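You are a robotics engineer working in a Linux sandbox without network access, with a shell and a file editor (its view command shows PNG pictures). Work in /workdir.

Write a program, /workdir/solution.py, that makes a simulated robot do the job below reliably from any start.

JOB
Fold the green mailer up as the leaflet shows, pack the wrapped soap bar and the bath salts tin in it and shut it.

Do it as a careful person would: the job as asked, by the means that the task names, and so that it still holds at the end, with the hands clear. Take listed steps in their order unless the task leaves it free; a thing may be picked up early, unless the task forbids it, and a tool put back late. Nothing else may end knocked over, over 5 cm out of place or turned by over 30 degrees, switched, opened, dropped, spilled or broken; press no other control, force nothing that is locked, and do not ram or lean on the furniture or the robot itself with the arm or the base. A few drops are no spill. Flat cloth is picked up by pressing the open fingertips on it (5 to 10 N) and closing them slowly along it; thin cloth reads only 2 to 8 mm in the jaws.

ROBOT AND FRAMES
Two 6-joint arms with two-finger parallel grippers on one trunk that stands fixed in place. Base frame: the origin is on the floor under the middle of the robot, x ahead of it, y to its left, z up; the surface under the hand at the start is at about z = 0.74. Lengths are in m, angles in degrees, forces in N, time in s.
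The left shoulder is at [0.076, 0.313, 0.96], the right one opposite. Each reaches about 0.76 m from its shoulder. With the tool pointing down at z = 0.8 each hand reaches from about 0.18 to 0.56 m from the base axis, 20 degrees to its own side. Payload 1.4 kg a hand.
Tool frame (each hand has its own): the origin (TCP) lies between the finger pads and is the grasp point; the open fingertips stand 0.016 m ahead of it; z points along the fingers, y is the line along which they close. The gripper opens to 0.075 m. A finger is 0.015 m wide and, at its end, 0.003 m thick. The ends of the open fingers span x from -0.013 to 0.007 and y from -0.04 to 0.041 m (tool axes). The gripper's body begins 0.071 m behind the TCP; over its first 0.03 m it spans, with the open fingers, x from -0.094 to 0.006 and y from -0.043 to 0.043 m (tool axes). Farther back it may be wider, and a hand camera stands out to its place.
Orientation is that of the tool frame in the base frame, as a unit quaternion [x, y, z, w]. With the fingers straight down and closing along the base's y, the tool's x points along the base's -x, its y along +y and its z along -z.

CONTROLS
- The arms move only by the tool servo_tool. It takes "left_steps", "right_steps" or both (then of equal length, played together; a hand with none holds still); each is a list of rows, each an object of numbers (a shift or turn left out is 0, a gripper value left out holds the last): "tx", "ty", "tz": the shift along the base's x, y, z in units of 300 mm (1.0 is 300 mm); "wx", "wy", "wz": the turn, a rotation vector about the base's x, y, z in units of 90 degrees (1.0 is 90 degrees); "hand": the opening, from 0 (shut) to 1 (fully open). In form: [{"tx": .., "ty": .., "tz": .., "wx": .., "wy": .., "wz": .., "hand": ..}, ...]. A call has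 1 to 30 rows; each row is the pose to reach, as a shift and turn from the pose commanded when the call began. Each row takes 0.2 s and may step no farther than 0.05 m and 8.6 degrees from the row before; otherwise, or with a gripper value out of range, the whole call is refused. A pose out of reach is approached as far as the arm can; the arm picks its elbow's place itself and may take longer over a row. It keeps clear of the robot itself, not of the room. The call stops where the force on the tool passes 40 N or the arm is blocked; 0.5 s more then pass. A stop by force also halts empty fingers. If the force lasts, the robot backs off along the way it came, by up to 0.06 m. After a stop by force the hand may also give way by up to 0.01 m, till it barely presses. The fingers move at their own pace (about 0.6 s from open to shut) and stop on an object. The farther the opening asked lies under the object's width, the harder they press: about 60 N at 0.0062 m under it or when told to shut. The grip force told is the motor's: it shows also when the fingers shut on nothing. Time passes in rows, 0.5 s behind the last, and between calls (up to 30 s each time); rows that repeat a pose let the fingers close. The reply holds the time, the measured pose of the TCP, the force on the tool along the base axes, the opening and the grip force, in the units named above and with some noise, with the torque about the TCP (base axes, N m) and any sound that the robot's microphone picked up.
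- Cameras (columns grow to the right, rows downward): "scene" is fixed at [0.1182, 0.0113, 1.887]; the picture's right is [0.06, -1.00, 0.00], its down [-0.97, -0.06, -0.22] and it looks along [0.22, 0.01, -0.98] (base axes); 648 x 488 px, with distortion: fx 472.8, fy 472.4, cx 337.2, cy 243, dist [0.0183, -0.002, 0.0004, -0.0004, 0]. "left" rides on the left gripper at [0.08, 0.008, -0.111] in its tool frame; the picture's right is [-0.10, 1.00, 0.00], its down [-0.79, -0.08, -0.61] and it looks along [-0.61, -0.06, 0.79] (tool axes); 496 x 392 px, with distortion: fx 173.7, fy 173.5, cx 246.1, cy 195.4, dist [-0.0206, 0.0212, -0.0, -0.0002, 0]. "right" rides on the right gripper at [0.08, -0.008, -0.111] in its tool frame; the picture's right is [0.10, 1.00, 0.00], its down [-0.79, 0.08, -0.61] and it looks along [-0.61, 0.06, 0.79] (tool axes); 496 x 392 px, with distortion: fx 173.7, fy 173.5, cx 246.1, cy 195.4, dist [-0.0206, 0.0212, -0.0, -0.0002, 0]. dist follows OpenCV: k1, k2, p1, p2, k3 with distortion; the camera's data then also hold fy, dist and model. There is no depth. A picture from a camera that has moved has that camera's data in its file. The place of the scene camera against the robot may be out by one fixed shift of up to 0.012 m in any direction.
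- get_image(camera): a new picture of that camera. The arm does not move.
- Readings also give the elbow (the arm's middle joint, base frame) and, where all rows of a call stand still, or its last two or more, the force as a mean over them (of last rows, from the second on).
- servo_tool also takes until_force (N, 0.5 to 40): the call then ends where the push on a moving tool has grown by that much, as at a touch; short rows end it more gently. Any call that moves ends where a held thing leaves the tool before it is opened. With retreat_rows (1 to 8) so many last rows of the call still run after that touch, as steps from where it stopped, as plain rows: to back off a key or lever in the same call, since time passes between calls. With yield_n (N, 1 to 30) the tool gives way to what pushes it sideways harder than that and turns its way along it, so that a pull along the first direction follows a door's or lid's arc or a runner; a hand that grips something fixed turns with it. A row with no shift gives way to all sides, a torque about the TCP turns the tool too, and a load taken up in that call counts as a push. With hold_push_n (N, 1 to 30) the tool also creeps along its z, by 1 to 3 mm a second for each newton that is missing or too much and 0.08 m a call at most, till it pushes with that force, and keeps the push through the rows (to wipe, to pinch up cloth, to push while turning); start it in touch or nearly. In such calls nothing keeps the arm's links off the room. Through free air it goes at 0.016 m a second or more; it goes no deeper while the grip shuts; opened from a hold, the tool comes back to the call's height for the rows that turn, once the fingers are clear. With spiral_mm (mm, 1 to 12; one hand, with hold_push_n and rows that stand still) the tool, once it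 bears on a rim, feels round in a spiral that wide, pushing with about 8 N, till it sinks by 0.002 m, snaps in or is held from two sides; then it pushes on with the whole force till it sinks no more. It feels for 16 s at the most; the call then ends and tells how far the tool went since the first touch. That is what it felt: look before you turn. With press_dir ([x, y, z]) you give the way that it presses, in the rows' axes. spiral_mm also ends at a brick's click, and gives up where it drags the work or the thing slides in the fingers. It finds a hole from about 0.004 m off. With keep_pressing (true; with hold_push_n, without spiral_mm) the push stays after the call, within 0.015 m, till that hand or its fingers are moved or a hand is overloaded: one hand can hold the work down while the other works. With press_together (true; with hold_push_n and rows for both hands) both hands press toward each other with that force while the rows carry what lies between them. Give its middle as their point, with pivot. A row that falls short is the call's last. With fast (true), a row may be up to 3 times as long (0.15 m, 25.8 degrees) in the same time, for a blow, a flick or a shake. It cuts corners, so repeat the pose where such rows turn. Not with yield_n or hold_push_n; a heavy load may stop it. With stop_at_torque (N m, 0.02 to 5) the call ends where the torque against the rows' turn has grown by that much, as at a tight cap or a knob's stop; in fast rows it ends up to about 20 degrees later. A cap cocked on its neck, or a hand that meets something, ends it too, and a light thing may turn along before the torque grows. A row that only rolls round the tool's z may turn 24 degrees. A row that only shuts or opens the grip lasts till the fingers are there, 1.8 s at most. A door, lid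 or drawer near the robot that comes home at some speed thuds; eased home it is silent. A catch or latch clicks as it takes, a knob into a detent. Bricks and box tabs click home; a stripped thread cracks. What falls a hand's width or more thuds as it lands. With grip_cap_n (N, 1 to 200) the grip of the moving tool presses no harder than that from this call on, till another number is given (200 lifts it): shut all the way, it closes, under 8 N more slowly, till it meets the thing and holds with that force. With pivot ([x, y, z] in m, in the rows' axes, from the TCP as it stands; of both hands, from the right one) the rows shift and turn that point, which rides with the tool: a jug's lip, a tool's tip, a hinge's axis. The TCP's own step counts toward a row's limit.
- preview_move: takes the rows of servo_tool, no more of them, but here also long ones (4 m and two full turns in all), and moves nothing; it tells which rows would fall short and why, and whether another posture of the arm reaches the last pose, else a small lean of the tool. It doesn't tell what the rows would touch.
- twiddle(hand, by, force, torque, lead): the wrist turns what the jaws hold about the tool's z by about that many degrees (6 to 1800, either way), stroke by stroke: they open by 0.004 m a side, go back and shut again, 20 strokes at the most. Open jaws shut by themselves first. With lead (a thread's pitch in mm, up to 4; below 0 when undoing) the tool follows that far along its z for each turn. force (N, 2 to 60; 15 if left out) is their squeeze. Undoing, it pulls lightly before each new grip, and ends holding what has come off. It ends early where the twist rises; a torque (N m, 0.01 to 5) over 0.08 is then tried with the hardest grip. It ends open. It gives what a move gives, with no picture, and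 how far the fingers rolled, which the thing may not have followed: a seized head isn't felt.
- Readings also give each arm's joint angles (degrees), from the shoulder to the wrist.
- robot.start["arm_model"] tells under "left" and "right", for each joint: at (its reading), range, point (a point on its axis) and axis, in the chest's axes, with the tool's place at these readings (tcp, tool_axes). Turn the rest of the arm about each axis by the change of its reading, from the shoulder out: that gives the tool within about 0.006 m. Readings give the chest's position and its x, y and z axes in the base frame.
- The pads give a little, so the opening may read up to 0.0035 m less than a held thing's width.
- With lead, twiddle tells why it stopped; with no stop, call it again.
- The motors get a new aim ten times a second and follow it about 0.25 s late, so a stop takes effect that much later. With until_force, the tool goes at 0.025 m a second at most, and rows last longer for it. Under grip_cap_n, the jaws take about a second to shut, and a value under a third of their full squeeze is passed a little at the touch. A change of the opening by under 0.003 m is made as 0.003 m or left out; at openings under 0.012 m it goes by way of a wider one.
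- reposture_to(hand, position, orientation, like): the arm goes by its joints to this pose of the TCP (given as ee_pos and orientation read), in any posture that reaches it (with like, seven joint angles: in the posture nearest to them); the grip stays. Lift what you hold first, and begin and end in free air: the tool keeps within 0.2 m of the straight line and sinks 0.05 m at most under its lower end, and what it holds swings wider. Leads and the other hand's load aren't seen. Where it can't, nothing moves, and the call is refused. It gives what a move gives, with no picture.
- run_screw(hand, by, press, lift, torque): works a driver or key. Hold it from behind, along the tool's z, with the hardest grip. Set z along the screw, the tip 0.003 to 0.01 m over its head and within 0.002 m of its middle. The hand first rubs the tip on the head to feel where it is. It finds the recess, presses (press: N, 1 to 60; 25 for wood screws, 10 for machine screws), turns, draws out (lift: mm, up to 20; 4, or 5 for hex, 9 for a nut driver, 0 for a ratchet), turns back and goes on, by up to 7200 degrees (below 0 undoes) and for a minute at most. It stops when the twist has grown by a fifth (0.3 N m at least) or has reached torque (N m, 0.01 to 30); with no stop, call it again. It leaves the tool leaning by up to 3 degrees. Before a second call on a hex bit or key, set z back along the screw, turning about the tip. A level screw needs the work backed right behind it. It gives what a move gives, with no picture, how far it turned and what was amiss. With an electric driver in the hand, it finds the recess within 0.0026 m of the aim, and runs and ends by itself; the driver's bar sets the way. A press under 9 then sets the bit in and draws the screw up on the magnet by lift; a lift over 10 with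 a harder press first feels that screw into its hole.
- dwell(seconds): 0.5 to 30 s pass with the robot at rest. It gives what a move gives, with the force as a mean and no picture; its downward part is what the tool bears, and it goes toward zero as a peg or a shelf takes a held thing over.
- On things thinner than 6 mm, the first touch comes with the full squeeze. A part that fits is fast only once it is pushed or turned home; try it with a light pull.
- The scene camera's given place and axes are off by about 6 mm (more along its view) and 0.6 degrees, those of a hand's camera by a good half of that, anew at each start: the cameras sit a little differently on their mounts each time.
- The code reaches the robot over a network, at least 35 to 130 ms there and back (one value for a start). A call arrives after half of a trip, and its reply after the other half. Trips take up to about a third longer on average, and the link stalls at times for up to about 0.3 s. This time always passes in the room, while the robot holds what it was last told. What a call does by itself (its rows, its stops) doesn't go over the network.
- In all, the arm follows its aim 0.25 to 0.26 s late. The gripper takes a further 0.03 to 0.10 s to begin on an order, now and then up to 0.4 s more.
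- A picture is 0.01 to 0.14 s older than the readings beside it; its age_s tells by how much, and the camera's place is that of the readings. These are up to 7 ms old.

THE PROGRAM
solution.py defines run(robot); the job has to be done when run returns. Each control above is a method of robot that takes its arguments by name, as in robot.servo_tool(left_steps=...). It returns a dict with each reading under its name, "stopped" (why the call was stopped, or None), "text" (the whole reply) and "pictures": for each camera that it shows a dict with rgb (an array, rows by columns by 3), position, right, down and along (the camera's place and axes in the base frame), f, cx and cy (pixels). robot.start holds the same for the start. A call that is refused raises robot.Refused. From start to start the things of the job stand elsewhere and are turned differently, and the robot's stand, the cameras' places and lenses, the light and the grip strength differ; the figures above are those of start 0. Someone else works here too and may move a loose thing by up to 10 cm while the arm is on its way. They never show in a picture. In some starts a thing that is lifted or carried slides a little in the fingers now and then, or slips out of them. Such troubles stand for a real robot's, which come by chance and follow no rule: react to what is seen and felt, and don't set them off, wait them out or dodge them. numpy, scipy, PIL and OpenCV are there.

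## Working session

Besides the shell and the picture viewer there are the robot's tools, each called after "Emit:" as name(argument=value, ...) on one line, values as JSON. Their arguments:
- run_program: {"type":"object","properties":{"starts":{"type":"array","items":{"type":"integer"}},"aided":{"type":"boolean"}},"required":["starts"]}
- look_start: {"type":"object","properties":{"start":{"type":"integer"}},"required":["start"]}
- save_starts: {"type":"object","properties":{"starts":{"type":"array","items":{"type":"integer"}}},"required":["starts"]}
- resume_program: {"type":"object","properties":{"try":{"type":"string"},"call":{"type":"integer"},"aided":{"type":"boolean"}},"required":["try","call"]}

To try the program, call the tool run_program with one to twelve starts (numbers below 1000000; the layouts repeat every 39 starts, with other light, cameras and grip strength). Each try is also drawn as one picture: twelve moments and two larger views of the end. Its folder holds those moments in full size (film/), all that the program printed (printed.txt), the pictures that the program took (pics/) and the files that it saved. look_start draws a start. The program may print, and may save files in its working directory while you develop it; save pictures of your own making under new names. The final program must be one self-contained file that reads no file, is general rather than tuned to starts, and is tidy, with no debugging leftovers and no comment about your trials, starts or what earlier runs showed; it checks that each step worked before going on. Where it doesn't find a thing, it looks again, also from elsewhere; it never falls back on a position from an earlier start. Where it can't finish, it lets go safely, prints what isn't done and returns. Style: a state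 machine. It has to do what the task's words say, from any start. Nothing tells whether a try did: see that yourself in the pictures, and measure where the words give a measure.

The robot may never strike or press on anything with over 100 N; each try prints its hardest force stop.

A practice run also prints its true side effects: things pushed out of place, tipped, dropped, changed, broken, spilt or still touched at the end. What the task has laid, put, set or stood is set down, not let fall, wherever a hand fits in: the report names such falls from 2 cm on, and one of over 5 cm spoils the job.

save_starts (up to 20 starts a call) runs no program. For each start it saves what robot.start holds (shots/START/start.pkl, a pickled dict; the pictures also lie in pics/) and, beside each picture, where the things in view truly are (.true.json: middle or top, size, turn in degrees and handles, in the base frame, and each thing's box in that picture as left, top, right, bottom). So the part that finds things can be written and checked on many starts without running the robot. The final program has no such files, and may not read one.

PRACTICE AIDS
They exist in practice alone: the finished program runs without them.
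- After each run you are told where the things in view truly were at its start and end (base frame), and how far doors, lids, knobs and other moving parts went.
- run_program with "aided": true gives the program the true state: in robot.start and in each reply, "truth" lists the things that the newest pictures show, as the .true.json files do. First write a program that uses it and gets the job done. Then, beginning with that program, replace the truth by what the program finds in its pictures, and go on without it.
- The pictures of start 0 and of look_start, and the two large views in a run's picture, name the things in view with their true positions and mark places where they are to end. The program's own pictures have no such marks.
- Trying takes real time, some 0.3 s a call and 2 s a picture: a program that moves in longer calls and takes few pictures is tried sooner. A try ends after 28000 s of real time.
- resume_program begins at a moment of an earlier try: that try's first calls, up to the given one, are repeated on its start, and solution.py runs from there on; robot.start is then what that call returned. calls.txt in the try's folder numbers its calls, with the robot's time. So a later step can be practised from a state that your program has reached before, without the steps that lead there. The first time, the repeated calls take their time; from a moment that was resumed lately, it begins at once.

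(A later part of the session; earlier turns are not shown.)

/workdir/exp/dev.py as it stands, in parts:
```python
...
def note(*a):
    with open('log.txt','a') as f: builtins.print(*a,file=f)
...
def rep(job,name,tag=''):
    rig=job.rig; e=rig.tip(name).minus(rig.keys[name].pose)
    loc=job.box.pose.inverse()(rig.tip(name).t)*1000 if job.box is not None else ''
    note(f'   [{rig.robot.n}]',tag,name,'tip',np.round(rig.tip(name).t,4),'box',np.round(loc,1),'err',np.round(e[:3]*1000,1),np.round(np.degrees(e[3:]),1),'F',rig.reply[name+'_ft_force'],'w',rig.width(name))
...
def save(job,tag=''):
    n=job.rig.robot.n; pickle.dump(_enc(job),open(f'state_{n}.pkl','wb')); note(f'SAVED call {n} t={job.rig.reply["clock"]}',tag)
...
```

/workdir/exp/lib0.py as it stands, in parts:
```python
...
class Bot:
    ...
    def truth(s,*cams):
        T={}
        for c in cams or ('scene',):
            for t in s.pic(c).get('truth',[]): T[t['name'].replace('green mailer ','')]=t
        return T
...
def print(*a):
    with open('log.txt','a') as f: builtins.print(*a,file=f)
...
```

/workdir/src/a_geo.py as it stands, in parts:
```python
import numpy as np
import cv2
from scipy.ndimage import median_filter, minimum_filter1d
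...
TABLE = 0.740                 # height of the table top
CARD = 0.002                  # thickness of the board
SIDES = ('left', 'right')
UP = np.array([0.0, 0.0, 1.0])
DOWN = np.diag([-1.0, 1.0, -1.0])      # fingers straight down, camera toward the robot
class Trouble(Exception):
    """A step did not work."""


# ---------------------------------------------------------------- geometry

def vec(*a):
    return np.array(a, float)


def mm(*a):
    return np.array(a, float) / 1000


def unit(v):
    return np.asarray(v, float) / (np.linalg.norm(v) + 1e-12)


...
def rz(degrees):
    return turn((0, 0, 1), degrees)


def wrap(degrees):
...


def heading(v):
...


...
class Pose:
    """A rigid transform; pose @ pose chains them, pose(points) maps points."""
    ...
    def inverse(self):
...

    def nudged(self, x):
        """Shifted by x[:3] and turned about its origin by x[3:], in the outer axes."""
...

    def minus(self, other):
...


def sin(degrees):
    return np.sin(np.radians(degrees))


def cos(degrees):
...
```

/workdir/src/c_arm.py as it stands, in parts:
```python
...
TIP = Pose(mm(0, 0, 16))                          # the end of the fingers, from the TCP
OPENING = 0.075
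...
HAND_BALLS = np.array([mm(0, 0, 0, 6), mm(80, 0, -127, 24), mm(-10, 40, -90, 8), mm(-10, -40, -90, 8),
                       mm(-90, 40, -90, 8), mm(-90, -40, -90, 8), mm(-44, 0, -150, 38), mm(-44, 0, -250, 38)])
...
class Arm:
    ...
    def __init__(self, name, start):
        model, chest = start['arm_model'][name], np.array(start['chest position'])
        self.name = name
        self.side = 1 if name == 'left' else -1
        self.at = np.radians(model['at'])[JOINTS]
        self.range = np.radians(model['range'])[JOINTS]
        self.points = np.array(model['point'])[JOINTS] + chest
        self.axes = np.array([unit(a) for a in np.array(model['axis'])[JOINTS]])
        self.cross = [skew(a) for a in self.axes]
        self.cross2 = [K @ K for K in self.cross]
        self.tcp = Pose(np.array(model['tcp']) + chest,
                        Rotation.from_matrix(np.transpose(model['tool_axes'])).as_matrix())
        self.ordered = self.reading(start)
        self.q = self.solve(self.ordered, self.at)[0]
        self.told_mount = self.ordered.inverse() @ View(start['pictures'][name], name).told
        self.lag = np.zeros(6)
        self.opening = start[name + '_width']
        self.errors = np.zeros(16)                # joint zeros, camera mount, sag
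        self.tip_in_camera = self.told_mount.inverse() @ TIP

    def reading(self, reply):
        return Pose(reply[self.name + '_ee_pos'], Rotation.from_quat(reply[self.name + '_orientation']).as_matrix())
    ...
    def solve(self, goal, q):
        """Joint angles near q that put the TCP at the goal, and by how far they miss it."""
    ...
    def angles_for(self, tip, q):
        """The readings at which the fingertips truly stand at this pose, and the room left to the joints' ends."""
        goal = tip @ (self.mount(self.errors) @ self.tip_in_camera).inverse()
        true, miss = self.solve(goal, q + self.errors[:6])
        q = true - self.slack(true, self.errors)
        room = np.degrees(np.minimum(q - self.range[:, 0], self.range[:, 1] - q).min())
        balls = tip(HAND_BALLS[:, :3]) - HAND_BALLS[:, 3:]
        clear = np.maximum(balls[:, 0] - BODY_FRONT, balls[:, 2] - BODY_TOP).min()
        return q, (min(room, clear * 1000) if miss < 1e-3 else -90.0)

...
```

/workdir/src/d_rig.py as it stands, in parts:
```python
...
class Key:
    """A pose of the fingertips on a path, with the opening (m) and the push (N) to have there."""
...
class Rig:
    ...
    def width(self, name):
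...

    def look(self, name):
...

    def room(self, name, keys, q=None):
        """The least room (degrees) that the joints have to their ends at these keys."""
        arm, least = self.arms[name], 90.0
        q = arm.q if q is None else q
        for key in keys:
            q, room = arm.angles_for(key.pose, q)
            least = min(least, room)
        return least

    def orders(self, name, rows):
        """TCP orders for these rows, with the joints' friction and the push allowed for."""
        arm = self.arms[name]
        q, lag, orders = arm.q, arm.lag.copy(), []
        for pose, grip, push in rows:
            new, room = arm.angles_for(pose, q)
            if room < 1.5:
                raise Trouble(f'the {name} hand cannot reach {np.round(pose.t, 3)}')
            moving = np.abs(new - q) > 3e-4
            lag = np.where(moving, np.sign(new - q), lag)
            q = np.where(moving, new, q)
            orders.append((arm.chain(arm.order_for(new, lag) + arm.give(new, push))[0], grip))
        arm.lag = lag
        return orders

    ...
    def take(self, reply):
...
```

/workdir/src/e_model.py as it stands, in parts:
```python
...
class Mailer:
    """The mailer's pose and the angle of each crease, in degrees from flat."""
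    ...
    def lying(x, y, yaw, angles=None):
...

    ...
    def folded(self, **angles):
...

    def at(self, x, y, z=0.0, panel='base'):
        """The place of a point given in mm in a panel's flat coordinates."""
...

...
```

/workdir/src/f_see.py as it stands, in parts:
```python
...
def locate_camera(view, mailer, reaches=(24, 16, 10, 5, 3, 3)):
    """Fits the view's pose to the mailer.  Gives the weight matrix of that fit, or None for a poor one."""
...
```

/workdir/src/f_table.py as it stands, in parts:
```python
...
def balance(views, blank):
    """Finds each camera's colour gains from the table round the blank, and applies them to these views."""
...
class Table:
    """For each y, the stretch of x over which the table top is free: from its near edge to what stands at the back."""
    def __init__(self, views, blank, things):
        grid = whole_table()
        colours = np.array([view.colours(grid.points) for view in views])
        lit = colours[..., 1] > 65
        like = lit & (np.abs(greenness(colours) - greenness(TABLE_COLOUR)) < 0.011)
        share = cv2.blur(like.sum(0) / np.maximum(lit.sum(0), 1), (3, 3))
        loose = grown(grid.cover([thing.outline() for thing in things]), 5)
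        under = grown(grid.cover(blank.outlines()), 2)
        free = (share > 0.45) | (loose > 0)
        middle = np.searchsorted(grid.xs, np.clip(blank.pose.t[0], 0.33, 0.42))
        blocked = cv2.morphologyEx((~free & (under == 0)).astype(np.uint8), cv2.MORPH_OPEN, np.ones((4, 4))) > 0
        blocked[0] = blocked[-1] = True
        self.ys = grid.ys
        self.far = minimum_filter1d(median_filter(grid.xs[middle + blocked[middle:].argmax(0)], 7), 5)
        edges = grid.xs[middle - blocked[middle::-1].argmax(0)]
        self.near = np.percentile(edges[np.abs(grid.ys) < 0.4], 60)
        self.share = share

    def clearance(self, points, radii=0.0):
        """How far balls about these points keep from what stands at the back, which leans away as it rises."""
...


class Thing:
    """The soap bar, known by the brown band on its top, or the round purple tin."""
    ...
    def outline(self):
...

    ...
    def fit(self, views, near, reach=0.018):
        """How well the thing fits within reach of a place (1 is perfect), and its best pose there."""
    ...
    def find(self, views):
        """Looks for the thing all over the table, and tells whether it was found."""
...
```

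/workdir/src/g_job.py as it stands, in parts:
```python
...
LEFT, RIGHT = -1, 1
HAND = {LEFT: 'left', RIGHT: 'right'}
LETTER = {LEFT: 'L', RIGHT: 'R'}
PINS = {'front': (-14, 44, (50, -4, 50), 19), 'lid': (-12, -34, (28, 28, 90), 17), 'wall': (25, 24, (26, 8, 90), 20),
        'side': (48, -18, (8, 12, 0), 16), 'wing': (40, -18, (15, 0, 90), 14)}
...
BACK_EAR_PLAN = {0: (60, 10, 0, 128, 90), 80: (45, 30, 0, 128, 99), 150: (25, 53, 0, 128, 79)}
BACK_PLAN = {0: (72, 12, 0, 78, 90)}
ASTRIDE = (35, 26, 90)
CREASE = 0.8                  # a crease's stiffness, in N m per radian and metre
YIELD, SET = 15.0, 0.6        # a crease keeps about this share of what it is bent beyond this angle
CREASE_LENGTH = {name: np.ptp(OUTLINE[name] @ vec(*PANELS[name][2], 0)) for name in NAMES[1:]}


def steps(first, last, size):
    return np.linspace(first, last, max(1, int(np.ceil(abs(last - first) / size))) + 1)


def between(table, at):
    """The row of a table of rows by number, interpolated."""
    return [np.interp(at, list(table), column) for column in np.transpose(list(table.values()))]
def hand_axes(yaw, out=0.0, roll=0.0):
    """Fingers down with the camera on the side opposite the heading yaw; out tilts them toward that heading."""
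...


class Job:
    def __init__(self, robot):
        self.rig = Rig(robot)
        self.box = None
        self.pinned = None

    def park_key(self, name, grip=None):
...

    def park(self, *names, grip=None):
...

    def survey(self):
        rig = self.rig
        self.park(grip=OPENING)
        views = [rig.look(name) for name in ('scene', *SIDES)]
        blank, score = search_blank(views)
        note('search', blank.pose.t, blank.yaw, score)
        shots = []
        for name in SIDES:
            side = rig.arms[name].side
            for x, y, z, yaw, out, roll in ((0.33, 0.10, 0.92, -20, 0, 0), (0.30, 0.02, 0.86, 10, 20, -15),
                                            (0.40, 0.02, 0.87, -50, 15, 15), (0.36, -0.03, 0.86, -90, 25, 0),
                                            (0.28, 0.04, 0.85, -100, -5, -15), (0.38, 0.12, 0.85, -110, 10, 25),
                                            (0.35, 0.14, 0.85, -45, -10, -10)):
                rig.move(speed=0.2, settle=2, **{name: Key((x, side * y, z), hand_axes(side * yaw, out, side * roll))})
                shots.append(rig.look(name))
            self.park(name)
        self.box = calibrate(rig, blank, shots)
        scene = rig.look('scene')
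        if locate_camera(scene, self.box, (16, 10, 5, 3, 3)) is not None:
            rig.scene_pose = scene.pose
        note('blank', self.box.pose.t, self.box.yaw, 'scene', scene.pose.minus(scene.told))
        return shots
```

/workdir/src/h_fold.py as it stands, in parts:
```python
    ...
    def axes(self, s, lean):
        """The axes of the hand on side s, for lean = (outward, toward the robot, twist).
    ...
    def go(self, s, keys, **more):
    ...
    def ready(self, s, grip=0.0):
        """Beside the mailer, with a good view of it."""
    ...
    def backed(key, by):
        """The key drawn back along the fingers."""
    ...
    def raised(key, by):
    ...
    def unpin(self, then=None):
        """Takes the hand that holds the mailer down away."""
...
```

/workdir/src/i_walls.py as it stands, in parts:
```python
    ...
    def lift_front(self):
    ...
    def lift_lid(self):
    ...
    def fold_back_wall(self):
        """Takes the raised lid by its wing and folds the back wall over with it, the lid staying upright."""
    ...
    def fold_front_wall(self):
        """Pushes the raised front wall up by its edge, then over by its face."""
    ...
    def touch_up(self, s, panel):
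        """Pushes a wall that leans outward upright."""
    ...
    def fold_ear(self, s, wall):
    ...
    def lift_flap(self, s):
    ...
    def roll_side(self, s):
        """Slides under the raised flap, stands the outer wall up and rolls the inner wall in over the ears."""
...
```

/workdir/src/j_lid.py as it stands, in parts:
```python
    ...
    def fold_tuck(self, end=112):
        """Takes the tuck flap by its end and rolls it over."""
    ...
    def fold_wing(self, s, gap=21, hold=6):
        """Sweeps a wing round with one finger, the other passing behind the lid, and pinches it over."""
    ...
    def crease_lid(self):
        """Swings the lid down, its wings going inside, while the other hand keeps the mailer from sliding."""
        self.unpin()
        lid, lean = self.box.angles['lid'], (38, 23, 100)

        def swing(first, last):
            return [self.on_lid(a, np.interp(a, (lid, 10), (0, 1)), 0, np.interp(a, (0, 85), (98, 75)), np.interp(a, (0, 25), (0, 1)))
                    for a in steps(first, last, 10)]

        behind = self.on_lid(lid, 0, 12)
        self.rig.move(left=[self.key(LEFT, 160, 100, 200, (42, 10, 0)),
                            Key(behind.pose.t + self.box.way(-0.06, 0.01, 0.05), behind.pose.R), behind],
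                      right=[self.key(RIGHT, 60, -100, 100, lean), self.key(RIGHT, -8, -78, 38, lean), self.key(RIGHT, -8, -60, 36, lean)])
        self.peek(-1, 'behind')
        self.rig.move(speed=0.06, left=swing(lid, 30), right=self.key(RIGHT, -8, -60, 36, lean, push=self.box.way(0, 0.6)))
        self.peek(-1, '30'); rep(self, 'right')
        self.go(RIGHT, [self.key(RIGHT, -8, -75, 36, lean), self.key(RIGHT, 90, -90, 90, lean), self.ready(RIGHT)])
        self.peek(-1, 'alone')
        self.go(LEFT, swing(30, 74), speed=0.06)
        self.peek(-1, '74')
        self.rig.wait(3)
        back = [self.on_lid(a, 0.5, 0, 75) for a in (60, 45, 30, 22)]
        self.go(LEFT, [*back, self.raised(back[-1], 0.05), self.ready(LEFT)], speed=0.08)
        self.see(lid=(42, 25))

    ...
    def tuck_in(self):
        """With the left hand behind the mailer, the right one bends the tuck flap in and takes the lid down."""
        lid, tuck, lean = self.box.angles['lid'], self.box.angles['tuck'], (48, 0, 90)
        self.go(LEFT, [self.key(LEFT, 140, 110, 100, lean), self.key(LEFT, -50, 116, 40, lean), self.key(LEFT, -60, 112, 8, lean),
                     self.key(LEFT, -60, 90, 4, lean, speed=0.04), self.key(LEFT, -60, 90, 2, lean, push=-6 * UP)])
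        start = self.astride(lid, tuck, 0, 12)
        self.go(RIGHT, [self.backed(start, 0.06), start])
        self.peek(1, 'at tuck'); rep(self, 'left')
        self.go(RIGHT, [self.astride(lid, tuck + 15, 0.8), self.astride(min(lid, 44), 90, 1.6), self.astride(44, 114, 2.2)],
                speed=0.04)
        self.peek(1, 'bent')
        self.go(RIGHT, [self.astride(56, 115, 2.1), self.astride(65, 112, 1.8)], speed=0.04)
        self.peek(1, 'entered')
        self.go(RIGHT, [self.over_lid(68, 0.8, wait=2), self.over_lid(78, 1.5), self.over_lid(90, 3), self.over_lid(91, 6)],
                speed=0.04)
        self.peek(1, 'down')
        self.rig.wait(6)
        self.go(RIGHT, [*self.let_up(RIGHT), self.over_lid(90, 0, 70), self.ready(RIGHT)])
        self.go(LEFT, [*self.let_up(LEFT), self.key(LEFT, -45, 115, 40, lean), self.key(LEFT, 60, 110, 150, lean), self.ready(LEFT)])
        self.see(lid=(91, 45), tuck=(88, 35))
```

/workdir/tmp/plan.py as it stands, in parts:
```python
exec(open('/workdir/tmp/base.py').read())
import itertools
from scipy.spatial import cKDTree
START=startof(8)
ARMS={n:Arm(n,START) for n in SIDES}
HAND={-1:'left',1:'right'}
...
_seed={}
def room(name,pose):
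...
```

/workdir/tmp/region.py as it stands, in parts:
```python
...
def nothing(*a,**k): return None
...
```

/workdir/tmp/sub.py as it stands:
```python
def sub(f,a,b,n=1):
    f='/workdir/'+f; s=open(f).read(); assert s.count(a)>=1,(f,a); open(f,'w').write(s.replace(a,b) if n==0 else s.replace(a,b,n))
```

```bash
cd /workdir && cat > tmp/th.py <<'EOF'
exec(open('/workdir/tmp/plan.py').read())
sys.path.insert(0,'/workdir/tmp'); from tr import truth
def rr(name,T):
    a=ARMS[name]; room(name,T); q,r=a.angles_for(T,_seed[name])
    return -9 if r<-50 else min(r,(np.degrees(q[2])-10)/2.5)
for s in range(39):
    T=truth(s); out=f'{s}'; bad=False
    for nm,hand,sd in (('wrapped soap bar','left',1),('bath salts tin','right',-1)):
        if nm not in T: out+=' ?'; continue
        p=vec(*T[nm]['centre'][:2],TABLE+0.005); rad=heading(p-vec(0.076,sd*0.313,0))
        ys=[T[nm]['yaw'],T[nm]['yaw']+180] if sd>0 else [rad,rad+20,rad-20]
        best={t:max(min(rr(hand,Pose(p+dz*UP,hand_axes(y,t))) for dz in (0,0.05)) for y in ys) for t in (10,20,35)}
        out+=f" {nm[-3:]} {p[:2]} rel {(T[nm]['yaw']-rad+90)%180-90:.0f} r {np.hypot(p[0]-0.076,p[1]-sd*0.313):.3f} {[round(v) for v in best.values()]}"
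        bad|=best[20]<10
        if max(best.values())<8:
            out+=' slide '+str([round(rr(hand,Pose(p+0.013*UP-0.012*rz(rad)[:,0],hand_axes(rad,t)))) for t in (25,40,50,60,70)])
    if bad: print(out)
EOF
python3 tmp/th.py
```

```text
1 bar [0.537 0.22 ] rel 17 r 0.470 [20, 28, 37] tin [ 0.666 -0.229] rel 53 r 0.596 [-9, -9, 17]
2 bar [0.535 0.315] rel -58 r 0.459 [22, 26, 31] tin [ 0.626 -0.187] rel -13 r 0.564 [-9, -9, 24]
3 bar [0.726 0.067] rel -23 r 0.695 [-9, -9, -9] slide [-9, -9, 10, 20, 24] tin [ 0.502 -0.336] rel -76 r 0.427 [28, 34, 43]
5 bar [0.478 0.261] rel -90 r 0.405 [31, 27, 19] tin [ 0.578 -0.073] rel -32 r 0.556 [-9, 10, 26]
7 bar [0.412 0.268] rel 21 r 0.339 [40, 44, 35] tin [ 0.269 -0.34 ] rel -20 r 0.195 [-16, -32, -23] slide [-37, -9, -9, -9, -9]
8 bar [0.572 0.149] rel 75 r 0.522 [-9, 8, 14] tin [ 0.582 -0.338] rel -83 r 0.507 [8, 22, 33]
9 bar [0.299 0.179] rel 41 r 0.260 [4, -9, -9] slide [-15, -30, -35, -9, -9] tin [ 0.466 -0.346] rel 6 r 0.391 [33, 39, 46]
10 bar [0.628 0.383] rel 59 r 0.556 [-9, -9, 11] tin [ 0.666 -0.1  ] rel -45 r 0.627 [-9, -9, 7] slide [-9, 19, 27, 31, 34]
11 bar [0.655 0.381] rel -80 r 0.583 [-9, -9, -9] slide [12, 27, 32, 37, 33] tin [ 0.506 -0.118] rel 8 r 0.472 [21, 29, 38]
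12 bar [0.568 0.067] rel 57 r 0.550 [-9, -9, 17] tin [ 0.5   -0.297] rel 35 r 0.424 [28, 35, 43]
13 bar [0.738 0.087] rel 40 r 0.700 [-9, -9, -9] slide [-9, -9, 8, 18, 23] tin [ 0.581 -0.357] rel -26 r 0.507 [7, 21, 33]
17 bar [0.572 0.207] rel -84 r 0.507 [9, 10, 9] tin [ 0.404 -0.291] rel -63 r 0.329 [41, 46, 33]
18 bar [0.622 0.148] rel 52 r 0.570 [-9, -9, 13] tin [ 0.495 -0.351] rel 52 r 0.421 [28, 35, 43]
20 bar [0.604 0.157] rel 54 r 0.551 [-9, -9, 17] tin [ 0.572 -0.371] rel -50 r 0.499 [11, 23, 34]
21 bar [0.634 0.203] rel -3 r 0.569 [-9, -9, 23] tin [ 0.556 -0.197] rel -35 r 0.494 [14, 25, 35]
24 bar [0.507 0.372] rel -16 r 0.435 [26, 33, 41] tin [ 0.608 -0.143] rel 84 r 0.559 [-9, 7, 26]
33 bar [ 0.706 -0.015] rel -16 r 0.710 [-9, -9, -9] slide [-9, -9, -9, 16, 21] tin [ 0.427 -0.374] rel 67 r 0.356 [37, 42, 41]
```

```bash
cd /workdir && cat > src/k_move.py <<'EOF'

    # ------------------------------------------------------------ sliding the mailer

    def stop_toward(self, goal):
        """Where to slide the mailer next, on a way to the goal that keeps it off what stands at the back."""
        now, rim = self.box.pose, self.box.pose.inverse()(self.box.rim()[0][::3])

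        def cost(a, b):
            step = b.minus(a)
            nearness = [max(0, 0.02 - self.table.clearance(a.nudged(step * k)(rim))) for k in np.linspace(0.1, 1, 10)]
            return 0.01 + gap(a, b) * (1 + 200 * sum(nearness))

        stops = [Pose(a.t + vec(dx, dy, 0), b.R) for a in (now, goal) for b in (now, goal)
                 for dx in (0, -0.03, -0.06) for dy in (0, 0.05) if a.t[0] + dx > max(0.29, self.table.near + 0.05)]
        stop = min((s for s in stops if gap(now, s) > 0.025), key=lambda s: cost(now, s) + cost(s, goal), default=goal)
        step = (stop if cost(now, stop) + cost(stop, goal) < cost(now, goal) else goal).minus(now)
        return now.nudged(step / max(1, np.linalg.norm(step[:3]) / 0.12, abs(step[5]) / np.radians(30)))

    def drag(self, goal, force=10.0):
        """Slides the blank to this pose with a fingertip of each hand pressed on it."""
        box, step = self.box, goal.minus(self.box.pose)
        flat = max(map(abs, box.angles.values())) < 7
        poses = [box.pose.nudged(step * k) for k in np.linspace(0, 1.08, 4)]
        options = {s: [] for s in HAND}
        for s, spot in itertools.product(HAND, DRAG_SPOTS if flat else DRAG_SPOTS[:2]):
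            track = np.array([pose(mm(*spot, 1)) for pose in poses])
            push = force * (0.5 * unit(track[-1] - track[0]) - UP)
            for R in [hand_axes(s * 20, out) for out in (20, 0, -12)] if flat else [self.axes(s, (14, 5, 0))]:
                keys = [Key(track[0], R, 0.0, -force * UP, speed=0.04), *[Key(p, R, 0.0, push, speed=0.07) for p in track]]
                options[s].append((min(12, self.slack([(HAND[s], key) for key in keys[1:]])), track[:, 1], keys))
        merit, *paths = max(((min(a[0], b[0]) + 15 * min((a[1] - b[1]).min(), 0.34), a[2], b[2])
                             for a in options[LEFT] for b in options[RIGHT]
                             if (a[1] - b[1]).min() > 0.21 and min(a[0], b[0]) > 3),
                            key=lambda pair: pair[0], default=(None,))
        if merit is None:
            return False
        paths = dict(zip(SIDES, paths))
        self.rig.move(squeeze=40, **{name: [self.raised(keys[0], 0.07), self.raised(keys[0], 0.012), *keys]
                                     for name, keys in paths.items()})
        ends = {name: self.rig.tip(name) for name in SIDES}
        self.rig.move(**{name: [Key(end.t, end.R, push=-force / 2 * UP), Key(end.t + 0.01 * UP, end.R),
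                                Key(end.t + 0.09 * UP, end.R)] for name, end in ends.items()})
        self.see(goal)
        return True

    def tow(self, goal):
        """Slides the half-made mailer to this pose by its front wall."""
        box, s = self.box, LEFT if self.box.pose.t[1] > -0.02 else RIGHT
        R, step = self.axes(s, (15, 94 - box.angles['front'], 90)), goal.minus(box.pose)
        hold = Key(box.at(s * 36, -98, 0, 'front'), R, 0.036, speed=0.06)
        held = [box.pose.nudged(step * k) @ box.pose.inverse() @ hold.pose for k in np.linspace(0, 1, 4)]
        self.go(s, [self.backed(hold, 0.07), hold])
        self.go(s, Key(hold.pose.t, R, 0.0, wait=5), squeeze=40)
        self.go(s, [*[Key(pose.t + 0.003 * UP, pose.R) for pose in held], Key(held[-1].t, held[-1].R)], speed=0.06)
        self.rig.trim(HAND[s], np.eye(3)[:2], 0.003)
        free = Key(held[-1].t, held[-1].R, 0.036, wait=3)
        self.box = Mailer(goal, box.angles)
        self.go(s, [free, self.backed(free, 0.07), self.ready(s)])
        self.see(goal)

    def bring(self, goal):
        """Slides the mailer to this pose, stroke by stroke."""
        self.unpin()
        for _ in range(14):
            if gap(self.box.pose, goal) < 0.009:
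                break
            stop = self.stop_toward(goal)
            if self.box.angles['front'] > 65:
                self.tow(stop)
            elif not any(self.drag(self.box.pose.nudged(stop.minus(self.box.pose) * k)) for k in (1, 0.5, 0.25)):
                raise Trouble('there is no hold to slide the blank by')
        if gap(self.box.pose, goal) > 0.03:
            raise Trouble('the mailer does not slide to its place')
        self.rig.move(**{name: self.ready(s) for s, name in HAND.items()})
        self.see()

    # ------------------------------------------------------------ the soap and the tin

    def best_heading(self, s, point, headings, tilt):
        """Of these headings of the hand at a point on the table: the best one's slack, and that heading."""
        def slack(yaw):
            return self.slack([(HAND[s], Key(point + z * UP, hand_axes(yaw, tilt))) for z in (0.005, 0.07)])
        return max(((min(slack(yaw), 14), yaw) for yaw in headings), key=lambda pair: pair[0])

    def grasp_for(self, thing, tilt):
        """The slack and the heading of the best grasp of a thing with the fingers tilted so."""
        s, point = thing.side, thing.pose.t
        outward = heading(point - self.rig.arms[HAND[s]].points[0])
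        if thing.round:
            return self.best_heading(s, point, [outward + s * a for a in (0, 25, -25, 50, 75, 100)], tilt)
        along = wrap(2 * (heading(thing.pose.R[:, 0]) - outward)) / 2
        return self.best_heading(s, point, [outward + along, outward + along - np.copysign(180, along)], tilt)

    def search(self, thing):
        """Finds a thing anew, looking from one place after another."""
        name, side = HAND[thing.side], -thing.side
        views = [self.rig.look(camera) for camera in ('scene', *SIDES)]
        for x, y, z, yaw in LOOKOUTS:
            if thing.find(views):
                return
            self.rig.move(**{name: Key((x, side * y, z), hand_axes(side * yaw, 10), OPENING)})
            views = [self.rig.look(name), self.rig.look('scene')]
        if not thing.find(views):
            raise Trouble(f'the {thing.name} is nowhere to be seen')

    def hover(self, thing, R):
        """Looks at a thing from close by; tells whether it still lies about where it lay."""
        s = thing.side
        self.go(s, Key(thing.pose.t + 0.085 * UP - 0.02 * R[:, 2], R, OPENING), speed=0.2, settle=2)
        score, pose = thing.fit([self.rig.look(HAND[s])], thing.pose.t, 0.024)
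        note('hover', thing.name, round(score, 2), pose.minus(thing.pose))
        same = score > 0.3 and abs(pose.R[:, 0] @ thing.pose.R[:, 0]) > cos(20)
        if score > 0.3:
            thing.pose = pose
        else:
            self.search(thing)
        return same

    def pick(self, thing, yaw, tilt):
        """Takes hold of a thing, and gives the heading that the hand then has."""
        s, before = thing.side, thing.pose
        if not self.hover(thing, hand_axes(yaw, tilt)):
            raise Moved(f'the {thing.name} had been moved')
        yaw += wrap(2 * np.degrees(thing.pose.minus(before)[5])) / 2
        hold = Key(thing.pose.t + 0.0055 * UP, hand_axes(yaw, tilt), OPENING, speed=0.05)
        self.go(s, [self.raised(hold, 0.05), self.raised(hold, 0.028), hold])
        self.go(s, Key(hold.pose.t, hold.pose.R, 0.0, wait=7), squeeze=20)
        self.check_grip(thing)
        return yaw

    def check_grip(self, thing):
        if abs(self.rig.width(HAND[thing.side]) - thing.width + 0.001) > 0.004:
            raise Moved(f'the {thing.name} is not in the fingers')

    def set_down(self, thing, point, R):
        """Lowers the held thing till it stands, and lets go of it."""
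        s, foot, opening = thing.side, point + 0.0055 * UP, thing.width + 0.008
        self.go(s, [Key(foot + 0.01 * UP, R, speed=0.08), Key(foot, R, push=-2 * UP, speed=0.03, wait=1)])
        self.check_grip(thing)
        self.go(s, [Key(foot, R, opening, wait=3), Key(foot + 0.09 * UP, R, opening, speed=0.08)])
        thing.pose = Pose(vec(*point[:2], TABLE), rz(0 if thing.round else heading(R[:, 1]) - 90))

    def draw_near(self, thing, toward):
        """Slides a thing that is too far to grasp with the shut fingertips on its top."""
        s = thing.side
        outward = heading(thing.pose.t - self.rig.arms[HAND[s]].points[0])
        tilt = max((40, 52, 64), key=lambda tilt: self.best_heading(s, thing.pose.t, [outward], tilt)[0])
        R = hand_axes(outward, tilt)
        if not self.hover(thing, R):
            raise Moved(f'the {thing.name} had been moved')
        top, shift = thing.pose.t + (thing.HEIGHT + 0.003) * UP, 0.13 * unit(toward - thing.pose.t)
        self.go(s, [Key(top + 0.05 * UP, R, 0.0), Key(top + 0.01 * UP, R), Key(top, R, push=-5 * UP, speed=0.03, wait=1),
                    Key(top + shift, R, push=10 * shift - 5 * UP, speed=0.06), Key(top + shift + 0.07 * UP, R)], squeeze=40)
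        self.search(thing)

    def put_aside(self, thing):
        """Takes a thing to its own side of the table, where it is out of the way and easy to take."""
        s, spot = thing.side, self.spot_for(thing)
        for tilt in (20, 35, 5, -10):
            (here, yaw), (there, end) = self.grasp_for(thing, tilt), self.best_heading(s, spot, ASIDE_HEADINGS[s], tilt)
            if min(here, there) > 7:
                break
        else:
            return self.draw_near(thing, (spot + vec(0.45, -s * 0.2, TABLE)) / 2)
        yaw = self.pick(thing, yaw, tilt)
        start = thing.pose.t
        self.go(s, [Key(start + (spot - start) * k + 0.022 * UP, hand_axes(yaw + (end - yaw) * k, tilt), speed=speed)
                    for k, speed in ((0, 0.05), (0.33, 0.12), (0.67, 0.12), (1, 0.12))])
        self.set_down(thing, spot, hand_axes(end, tilt))
        self.hover(thing, hand_axes(end, tilt))

    def spot_for(self, thing):
        s = thing.side
        spots = [vec(max(x, self.table.near + 0.06), -s * 0.47, TABLE) for x in ASIDE_DEPTHS[s]]
        return max(spots, key=lambda spot: self.best_heading(s, spot, ASIDE_HEADINGS[s], 20)[0])

    def packing_keys(self, thing):
        """The way of the hand that holds a thing, from beside the mailer to the thing's place in it."""
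        x, y, turned = PACKED_AT[thing.name]
        point, R = self.box.at(x, y, CARD * 500), hand_axes(self.box.yaw + turned, 20)
        return [Key(self.box.at(thing.side * 170, 0, 100), R), Key(point + 0.09 * UP, R), Key(point + 0.0055 * UP, R)]

    def pack(self, thing):
        s = thing.side
        self.unpin()
        slack, yaw = self.grasp_for(thing, 20)
        if slack < 4:
            self.put_aside(thing)
            raise Moved(f'the {thing.name} lay awkwardly')
        yaw = self.pick(thing, yaw, 20)
        beside, over, down = self.packing_keys(thing)
        end, lifted = yaw + wrap(heading(over.pose.R[:, 1]) - 90 - yaw), thing.pose.t + 0.03 * UP
        self.go(s, [Key(lifted, hand_axes(yaw, 20), speed=0.06),
                    Key((lifted + beside.pose.t) / 2, hand_axes((yaw + end) / 2, 20)), beside, over], speed=0.12)
        self.check_grip(thing)
        self.rig.trim(HAND[s], np.eye(3)[:2], 0.002)
        self.set_down(thing, down.pose.t - 0.0055 * UP, down.pose.R)
        score, thing.pose = thing.fit([self.rig.look(HAND[s])], thing.pose.t, 0.024)
        note('packed', thing.name, round(score, 2), self.box.pose.inverse()(thing.pose.t))
        self.go(s, [beside, self.ready(s)])
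        self.see()
        if score < 0.25:
            self.search(thing)

    def holds(self, thing):
        """Whether the thing lies in the mailer."""
        x, y, _ = np.abs(self.box.pose.inverse()(thing.outline())).max(0)
        return x < 0.09 and y < 0.06

EOF
cat > src/l_plan.py <<'EOF'
    # ------------------------------------------------------------ room to work

    def slack(self, keys, points=np.empty((0, 3)), enough=-90.0):
        """The least room that these (hand, key) pairs and these points leave; the search ends below enough.

        It is counted in degrees to the joints' ends, and in steps of 3 mm to the table's edge and to what stands
        at the back.
        """
        balls = np.vstack([key.pose(HAND_BALLS[:, :3]) for _, key in keys] + [points])
        radii = np.r_[np.tile(HAND_BALLS[:, 3], len(keys)), np.zeros(len(points))]
        edge = min((key.pose.t[0] for _, key in keys if key.push[2] < -2), default=1.0) - self.table.near
        least = min(self.table.clearance(balls, radii), edge) / 0.003
        angles = {name: arm.rest for name, arm in self.rig.arms.items()}
        for name, key in keys:
            if least < enough:
                break
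            angles[name], room = self.rig.arms[name].angles_for(key.pose, angles[name])
            least = min(least, room)
        return least

    def rehearse(self, steps):
        """Gives the slack that these steps would have, as a function of the mailer's pose."""
        actor, back = Rehearsal(self), self.box.pose.inverse()
        points = [self.box.rim()[0][::3]]
        for step in steps:
            step.act(actor)
            points.append(actor.box.rim()[0][::3])
        keys, points = actor.rig.noted, np.vstack(points)

        def slack(pose, enough=-90.0):
            shift = pose @ back
            return self.slack([(name, Key(shift(key.pose.t), shift.R @ key.pose.R, push=key.push)) for name, key in keys],
                              shift(points), enough)
        return slack

    def place_for(self, steps):
        """The pose nearest to the usual one in which the mailer leaves room for these steps."""
        slack = self.rehearse(steps)
        for margin in (9, 6, 3):
            for pose in PLACES:
                if pose.t[0] > self.table.near + 0.05 and slack(pose, margin) >= margin:
                    return pose
        raise Trouble('there is no room on the table for the next step')


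class StandIn:
    """Takes the rig's place in a rehearsal: notes the keys and moves nothing."""

    def __init__(self, rig):
        self.keys, self.clicks, self.noted = dict(rig.keys), 0, []

    def move(self, speed=None, settle=None, squeeze=None, **paths):
        for name, path in paths.items():
            path = path if isinstance(path, list) else [path]
            self.noted += [(name, key) for key in path]
            self.keys[name] = path[-1]

    def tip(self, name):
        return self.keys[name].pose

    def trim(self, *_, **__):
        pass

    def wait(self, _):
        pass


class Rehearsal(Job):
    """Goes through steps in thought, each with the result that is expected of it."""

    def __init__(self, job):
        self.rig, self.box, self.things, self.pinned = StandIn(job.rig), job.box, job.things, None

    def see(self, pose=None, **angles):
        self.box = self.box.folded(**{name: expected for name, (expected, _) in angles.items()})

    def peek(self, *_):
        pass

    def pack(self, thing):
        self.unpin()
        self.go(thing.side, self.packing_keys(thing))


EOF
cat > src/m_machine.py <<'EOF'
# ---------------------------------------------------------------- the order of work

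class Step:
    """One step: what it is for, how it is done, and how it shows that it is done."""

    def __init__(self, purpose, act, done, tries=3):
        self.purpose, self.act, self.done, self.tries = purpose, act, done, tries


def bent(least, *panels):
    return lambda job: sum(job.box.angles[panel] for panel in panels) >= least


def ear_step(s, wall):
    panel = f'ear{wall}{LETTER[s]}'
    return Step(f'fold the {HAND[s]} ears in', lambda job: job.fold_ear(s, wall), bent(68, panel))


def side_steps(s):
    outer, top, inner = (name + LETTER[s] for name in ('outer', 'top', 'inner'))
    return [Step('stand the front wall upright', lambda job: job.touch_up(s, 'front'), bent(82, 'front')),
            Step('stand the back wall upright', lambda job: job.touch_up(s, 'back'), bent(82, 'back')),
            Step(f'lift the {HAND[s]} flap', lambda job: job.lift_flap(s), bent(10, top, inner), 5),
            Step(f'roll the {HAND[s]} wall in', lambda job: job.roll_side(s), bent(255, outer, top, inner))]


def wing_step(s):
    return Step(f'fold the {HAND[s]} wing', lambda job: job.fold_wing(s), bent(84, 'wing' + LETTER[s]))


def packing_step(name):
    return Step(f'pack the {name}', lambda job: job.pack(job.things[name]), lambda job: job.holds(job.things[name]), 6)


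STAGES = [       # the steps of one stage are done with the mailer in one place
    [Step('lift the front wall', lambda job: job.lift_front(), bent(8, 'front'), 5)],
    [Step('lift the lid', lambda job: job.lift_lid(), bent(13, 'back', 'lid'), 5),
     Step('fold the back wall up', lambda job: job.fold_back_wall(), bent(70, 'back'))],
    [Step('fold the front wall up', lambda job: job.fold_front_wall(), bent(70, 'front')),
     *[ear_step(s, wall) for s in (LEFT, RIGHT) for wall in 'BF'], *side_steps(RIGHT), *side_steps(LEFT)],
    [Step('fold the tuck flap', lambda job: job.fold_tuck(), bent(42, 'tuck')), wing_step(LEFT), wing_step(RIGHT)],
    [packing_step('soap'), packing_step('tin'),
     Step('crease the lid', lambda job: job.crease_lid(), bent(28, 'lid')),
     Step('shut the lid', lambda job: job.tuck_in(), bent(86, 'lid'))]]


class Machine:
    """The state machine.  Each state is a method that gives the next state."""

    def __init__(self, job):
        self.job = job
        self.stages = [list(stage) for stage in STAGES]
        self.placed = False
        self.tries = self.troubles = 0

    def run(self):
        state = self.survey
        while state:
            try:
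                state = state()
            except Trouble as trouble:
                note('TROUBLE', trouble)
                self.troubles += 1
                self.reason = str(trouble)
                state = self.recover if self.troubles < 15 else self.give_up

    def survey(self):
        self.job.survey()
        return self.clear

    def clear(self):
        """Gets the soap and the tin out of the way of the folding."""
        job = self.job
        for thing in job.things.values():
            for _ in range(4):
                if not job.aside(thing):
                    job.put_aside(thing)
            if not job.aside(thing):
                raise Trouble(f'the {thing.name} stays in the way')
            job.park(HAND[thing.side])
        job.see(job.box.pose)
        self.cleared = True
        return self.choose

    def choose(self):
        """Strikes the steps that are done off the list."""
        while self.stages and self.stages[0][0].done(self.job):
            self.stages[0].pop(0)
            self.tries = 0
            if not self.stages[0]:
                self.stages.pop(0)
                self.placed = False
        if not self.stages:
            return self.finish
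        if self.tries >= self.stages[0][0].tries:
            self.reason = 'it did not work in several tries'
            return self.give_up
        return self.place

    def place(self):
        """Slides the mailer to where there is room for the stage, unless it stands well enough."""
        job, stage = self.job, self.stages[0]
        cramped = job.rehearse(stage[:1])(job.box.pose) < 3
        if cramped or not self.placed:
            goal = job.place_for(stage)
            note('PLACE', goal.t, heading(goal.R[:, 0]), 'cramped', cramped, 'gap', gap(job.box.pose, goal))
            if cramped or gap(job.box.pose, goal) > 0.025:
                job.bring(goal)
        self.placed = True
        return self.work

    def work(self):
        self.tries += 1
        note('STEP', self.stages[0][0].purpose, self.tries)
        save(self.job, machine=self)
        self.stages[0][0].act(self.job)
        return self.choose

    def recover(self):
        self.job.withdraw()
        if self.job.table is None:
            return self.survey
        self.job.see(self.job.box.pose)
        for thing in self.job.things.values():
            if not self.job.holds(thing):
                self.job.search(thing)
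        return self.choose if getattr(self, 'cleared', False) else self.clear

    def finish(self):
        self.job.unpin()
        self.job.park()
        print('Done: the mailer is folded, packed and shut.')

    def give_up(self):
        print(f'Not done: {", ".join(dict.fromkeys(step.purpose for stage in self.stages for step in stage))} '
              f'({self.reason}).')
        note('GIVE UP', self.reason)
        self.job.withdraw()


EOF
python3 - <<'EOF'
exec(open('/workdir/tmp/sub.py').read())
sub('src/a_geo.py',"import numpy as np\n","import itertools\n\nimport numpy as np\n")
sub('src/a_geo.py','''    """A step did not work."""
''','''    """A step did not work."""


class Moved(Trouble):
    """A loose thing is not where it should be."""
''')
sub('src/a_geo.py',"def sin(degrees):",'''def gap(a, b):
    """How far apart two poses are; a degree counts as 3 mm."""
    step = a.minus(b)
    return np.hypot(np.linalg.norm(step[:3]), 0.17 * np.linalg.norm(step[3:]))


def sin(degrees):''')
sub('src/c_arm.py',"""        room = np.degrees(np.minimum(q - self.range[:, 0], self.range[:, 1] - q).min())
""","""        room = np.degrees(np.minimum(q - self.range[:, 0], self.range[:, 1] - q).min())
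        room = min(room, (np.degrees(q[2]) - 10) / 2.5)                  # a straight elbow pushes badly
""")
sub('src/c_arm.py',"""        self.tip_in_camera = self.told_mount.inverse() @ TIP
""","""        self.tip_in_camera = self.told_mount.inverse() @ TIP
        self.rest = self.solve(Pose((0.33, self.side * 0.18, 0.86), DOWN), self.q)[0]
""")
sub('src/c_arm.py',"        self.opening = start[name + '_width']\n","")
s=open('src/d_rig.py').read(); a=s.index('    def room('); b=s.index('    def orders('); open('src/d_rig.py','w').write(s[:a]+s[b:])
sub('src/g_job.py',"BACK_PLAN = {0: (72, 12, 0, 78, 90)}","BACK_PLAN = {0: (74, 3, 0, 78, 86)}")
sub('src/g_job.py',"'wall': (25, 24, (26, 8, 90), 20)","'wall': (28, 24, (30, 8, 90), 20)")
sub('src/g_job.py',"ASTRIDE = (35, 26, 90)\n","""ASTRIDE = (35, 26, 90)
DRAG_SPOTS = [(-190, -25), (190, -25), (-190, 30), (190, 30), (-115, -85), (115, -85), (-115, 85), (115, 85),
              (-110, 185), (110, 185), (0, 255), (0, 170), (0, 0), (0, -85)]
ASIDE_DEPTHS = {LEFT: (0.5, 0.45, 0.4), RIGHT: (0.37, 0.33, 0.29)}
ASIDE_HEADINGS = {LEFT: (5,), RIGHT: (20, 50, 80, -20)}
PACKED_AT = {'soap': (-20, 3, 90), 'tin': (38, 0, 180)}
LOOKOUTS = [(0.27, 0.36, 0.95, -25), (0.36, 0.36, 0.93, 25), (0.40, 0.25, 0.99, -20), (0.30, 0.22, 0.97, -80)]
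HOME = Mailer.lying(0.38, 0.0, -86).pose
PLACES = sorted((Mailer.lying(0.38 + 0.012 * i, 0.025 * j, -86 + 4 * k).pose
                 for i in range(-5, 9) for j in range(-3, 8) for k in range(-6, 6)),
                key=lambda pose: gap(pose, HOME) + 0.5 * abs(pose.t[0] - HOME.t[0]))
""")
sub('src/g_job.py',"        self.box = None\n","        self.box = self.table = None\n        self.things = {'soap': Thing('soap', LEFT, 0.046), 'tin': Thing('tin', RIGHT, 0.051)}\n")
s=open('src/g_job.py').read(); a=s.index("        scene = rig.look('scene')")
s=s[:a]+'''        scene = rig.look('scene')
        rig.gains = balance([*shots, scene], self.box)
        if locate_camera(scene, self.box, (16, 10, 5, 3, 3)) is not None:
            rig.scene_pose = scene.pose
        note('blank', self.box.pose.t, self.box.yaw, 'scene', scene.pose.minus(scene.told))
        views = [*shots, scene, *[rig.look(name) for name in SIDES]]
        for thing in self.things.values():
            if not thing.find(views):
                self.search(thing)
        self.table = Table(views, self.box, self.things.values())
        self.surveyed(views)

    def aside(self, thing):
        return np.linalg.norm(thing.pose.t - self.spot_for(thing)) < 0.04

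    def withdraw(self):
        """Lets go, and takes both hands away along their fingers and upward."""
        self.pinned = None
        for s, name in HAND.items():
            here = self.rig.here(name)
            here.grip = min(OPENING, self.rig.width(name) + 0.016)
            back = self.backed(here, 0.05)
            high = self.raised(back, max(0.0, 0.9 - back.pose.t[2]))
            for keys in ([here, here, here], [back], [high], [self.park_key(name)]):
                try:
                    self.go(s, keys, speed=0.1)
                except Trouble:
                    continue

'''
open('src/g_job.py','w').write(s)
sub('src/j_lid.py',"; rep(self, 'right')",""); sub('src/j_lid.py',"; rep(self, 'left')","")
sub('src/f_table.py',"        self.share = share\n","")
EOF
tail -c 200 src/j_lid.py | od -c | tail -3
```

```text
0000260   9   1   ,       4   5   )   ,       t   u   c   k   =   (   8
0000300   8   ,       3   5   )   )  \n
0000310
```

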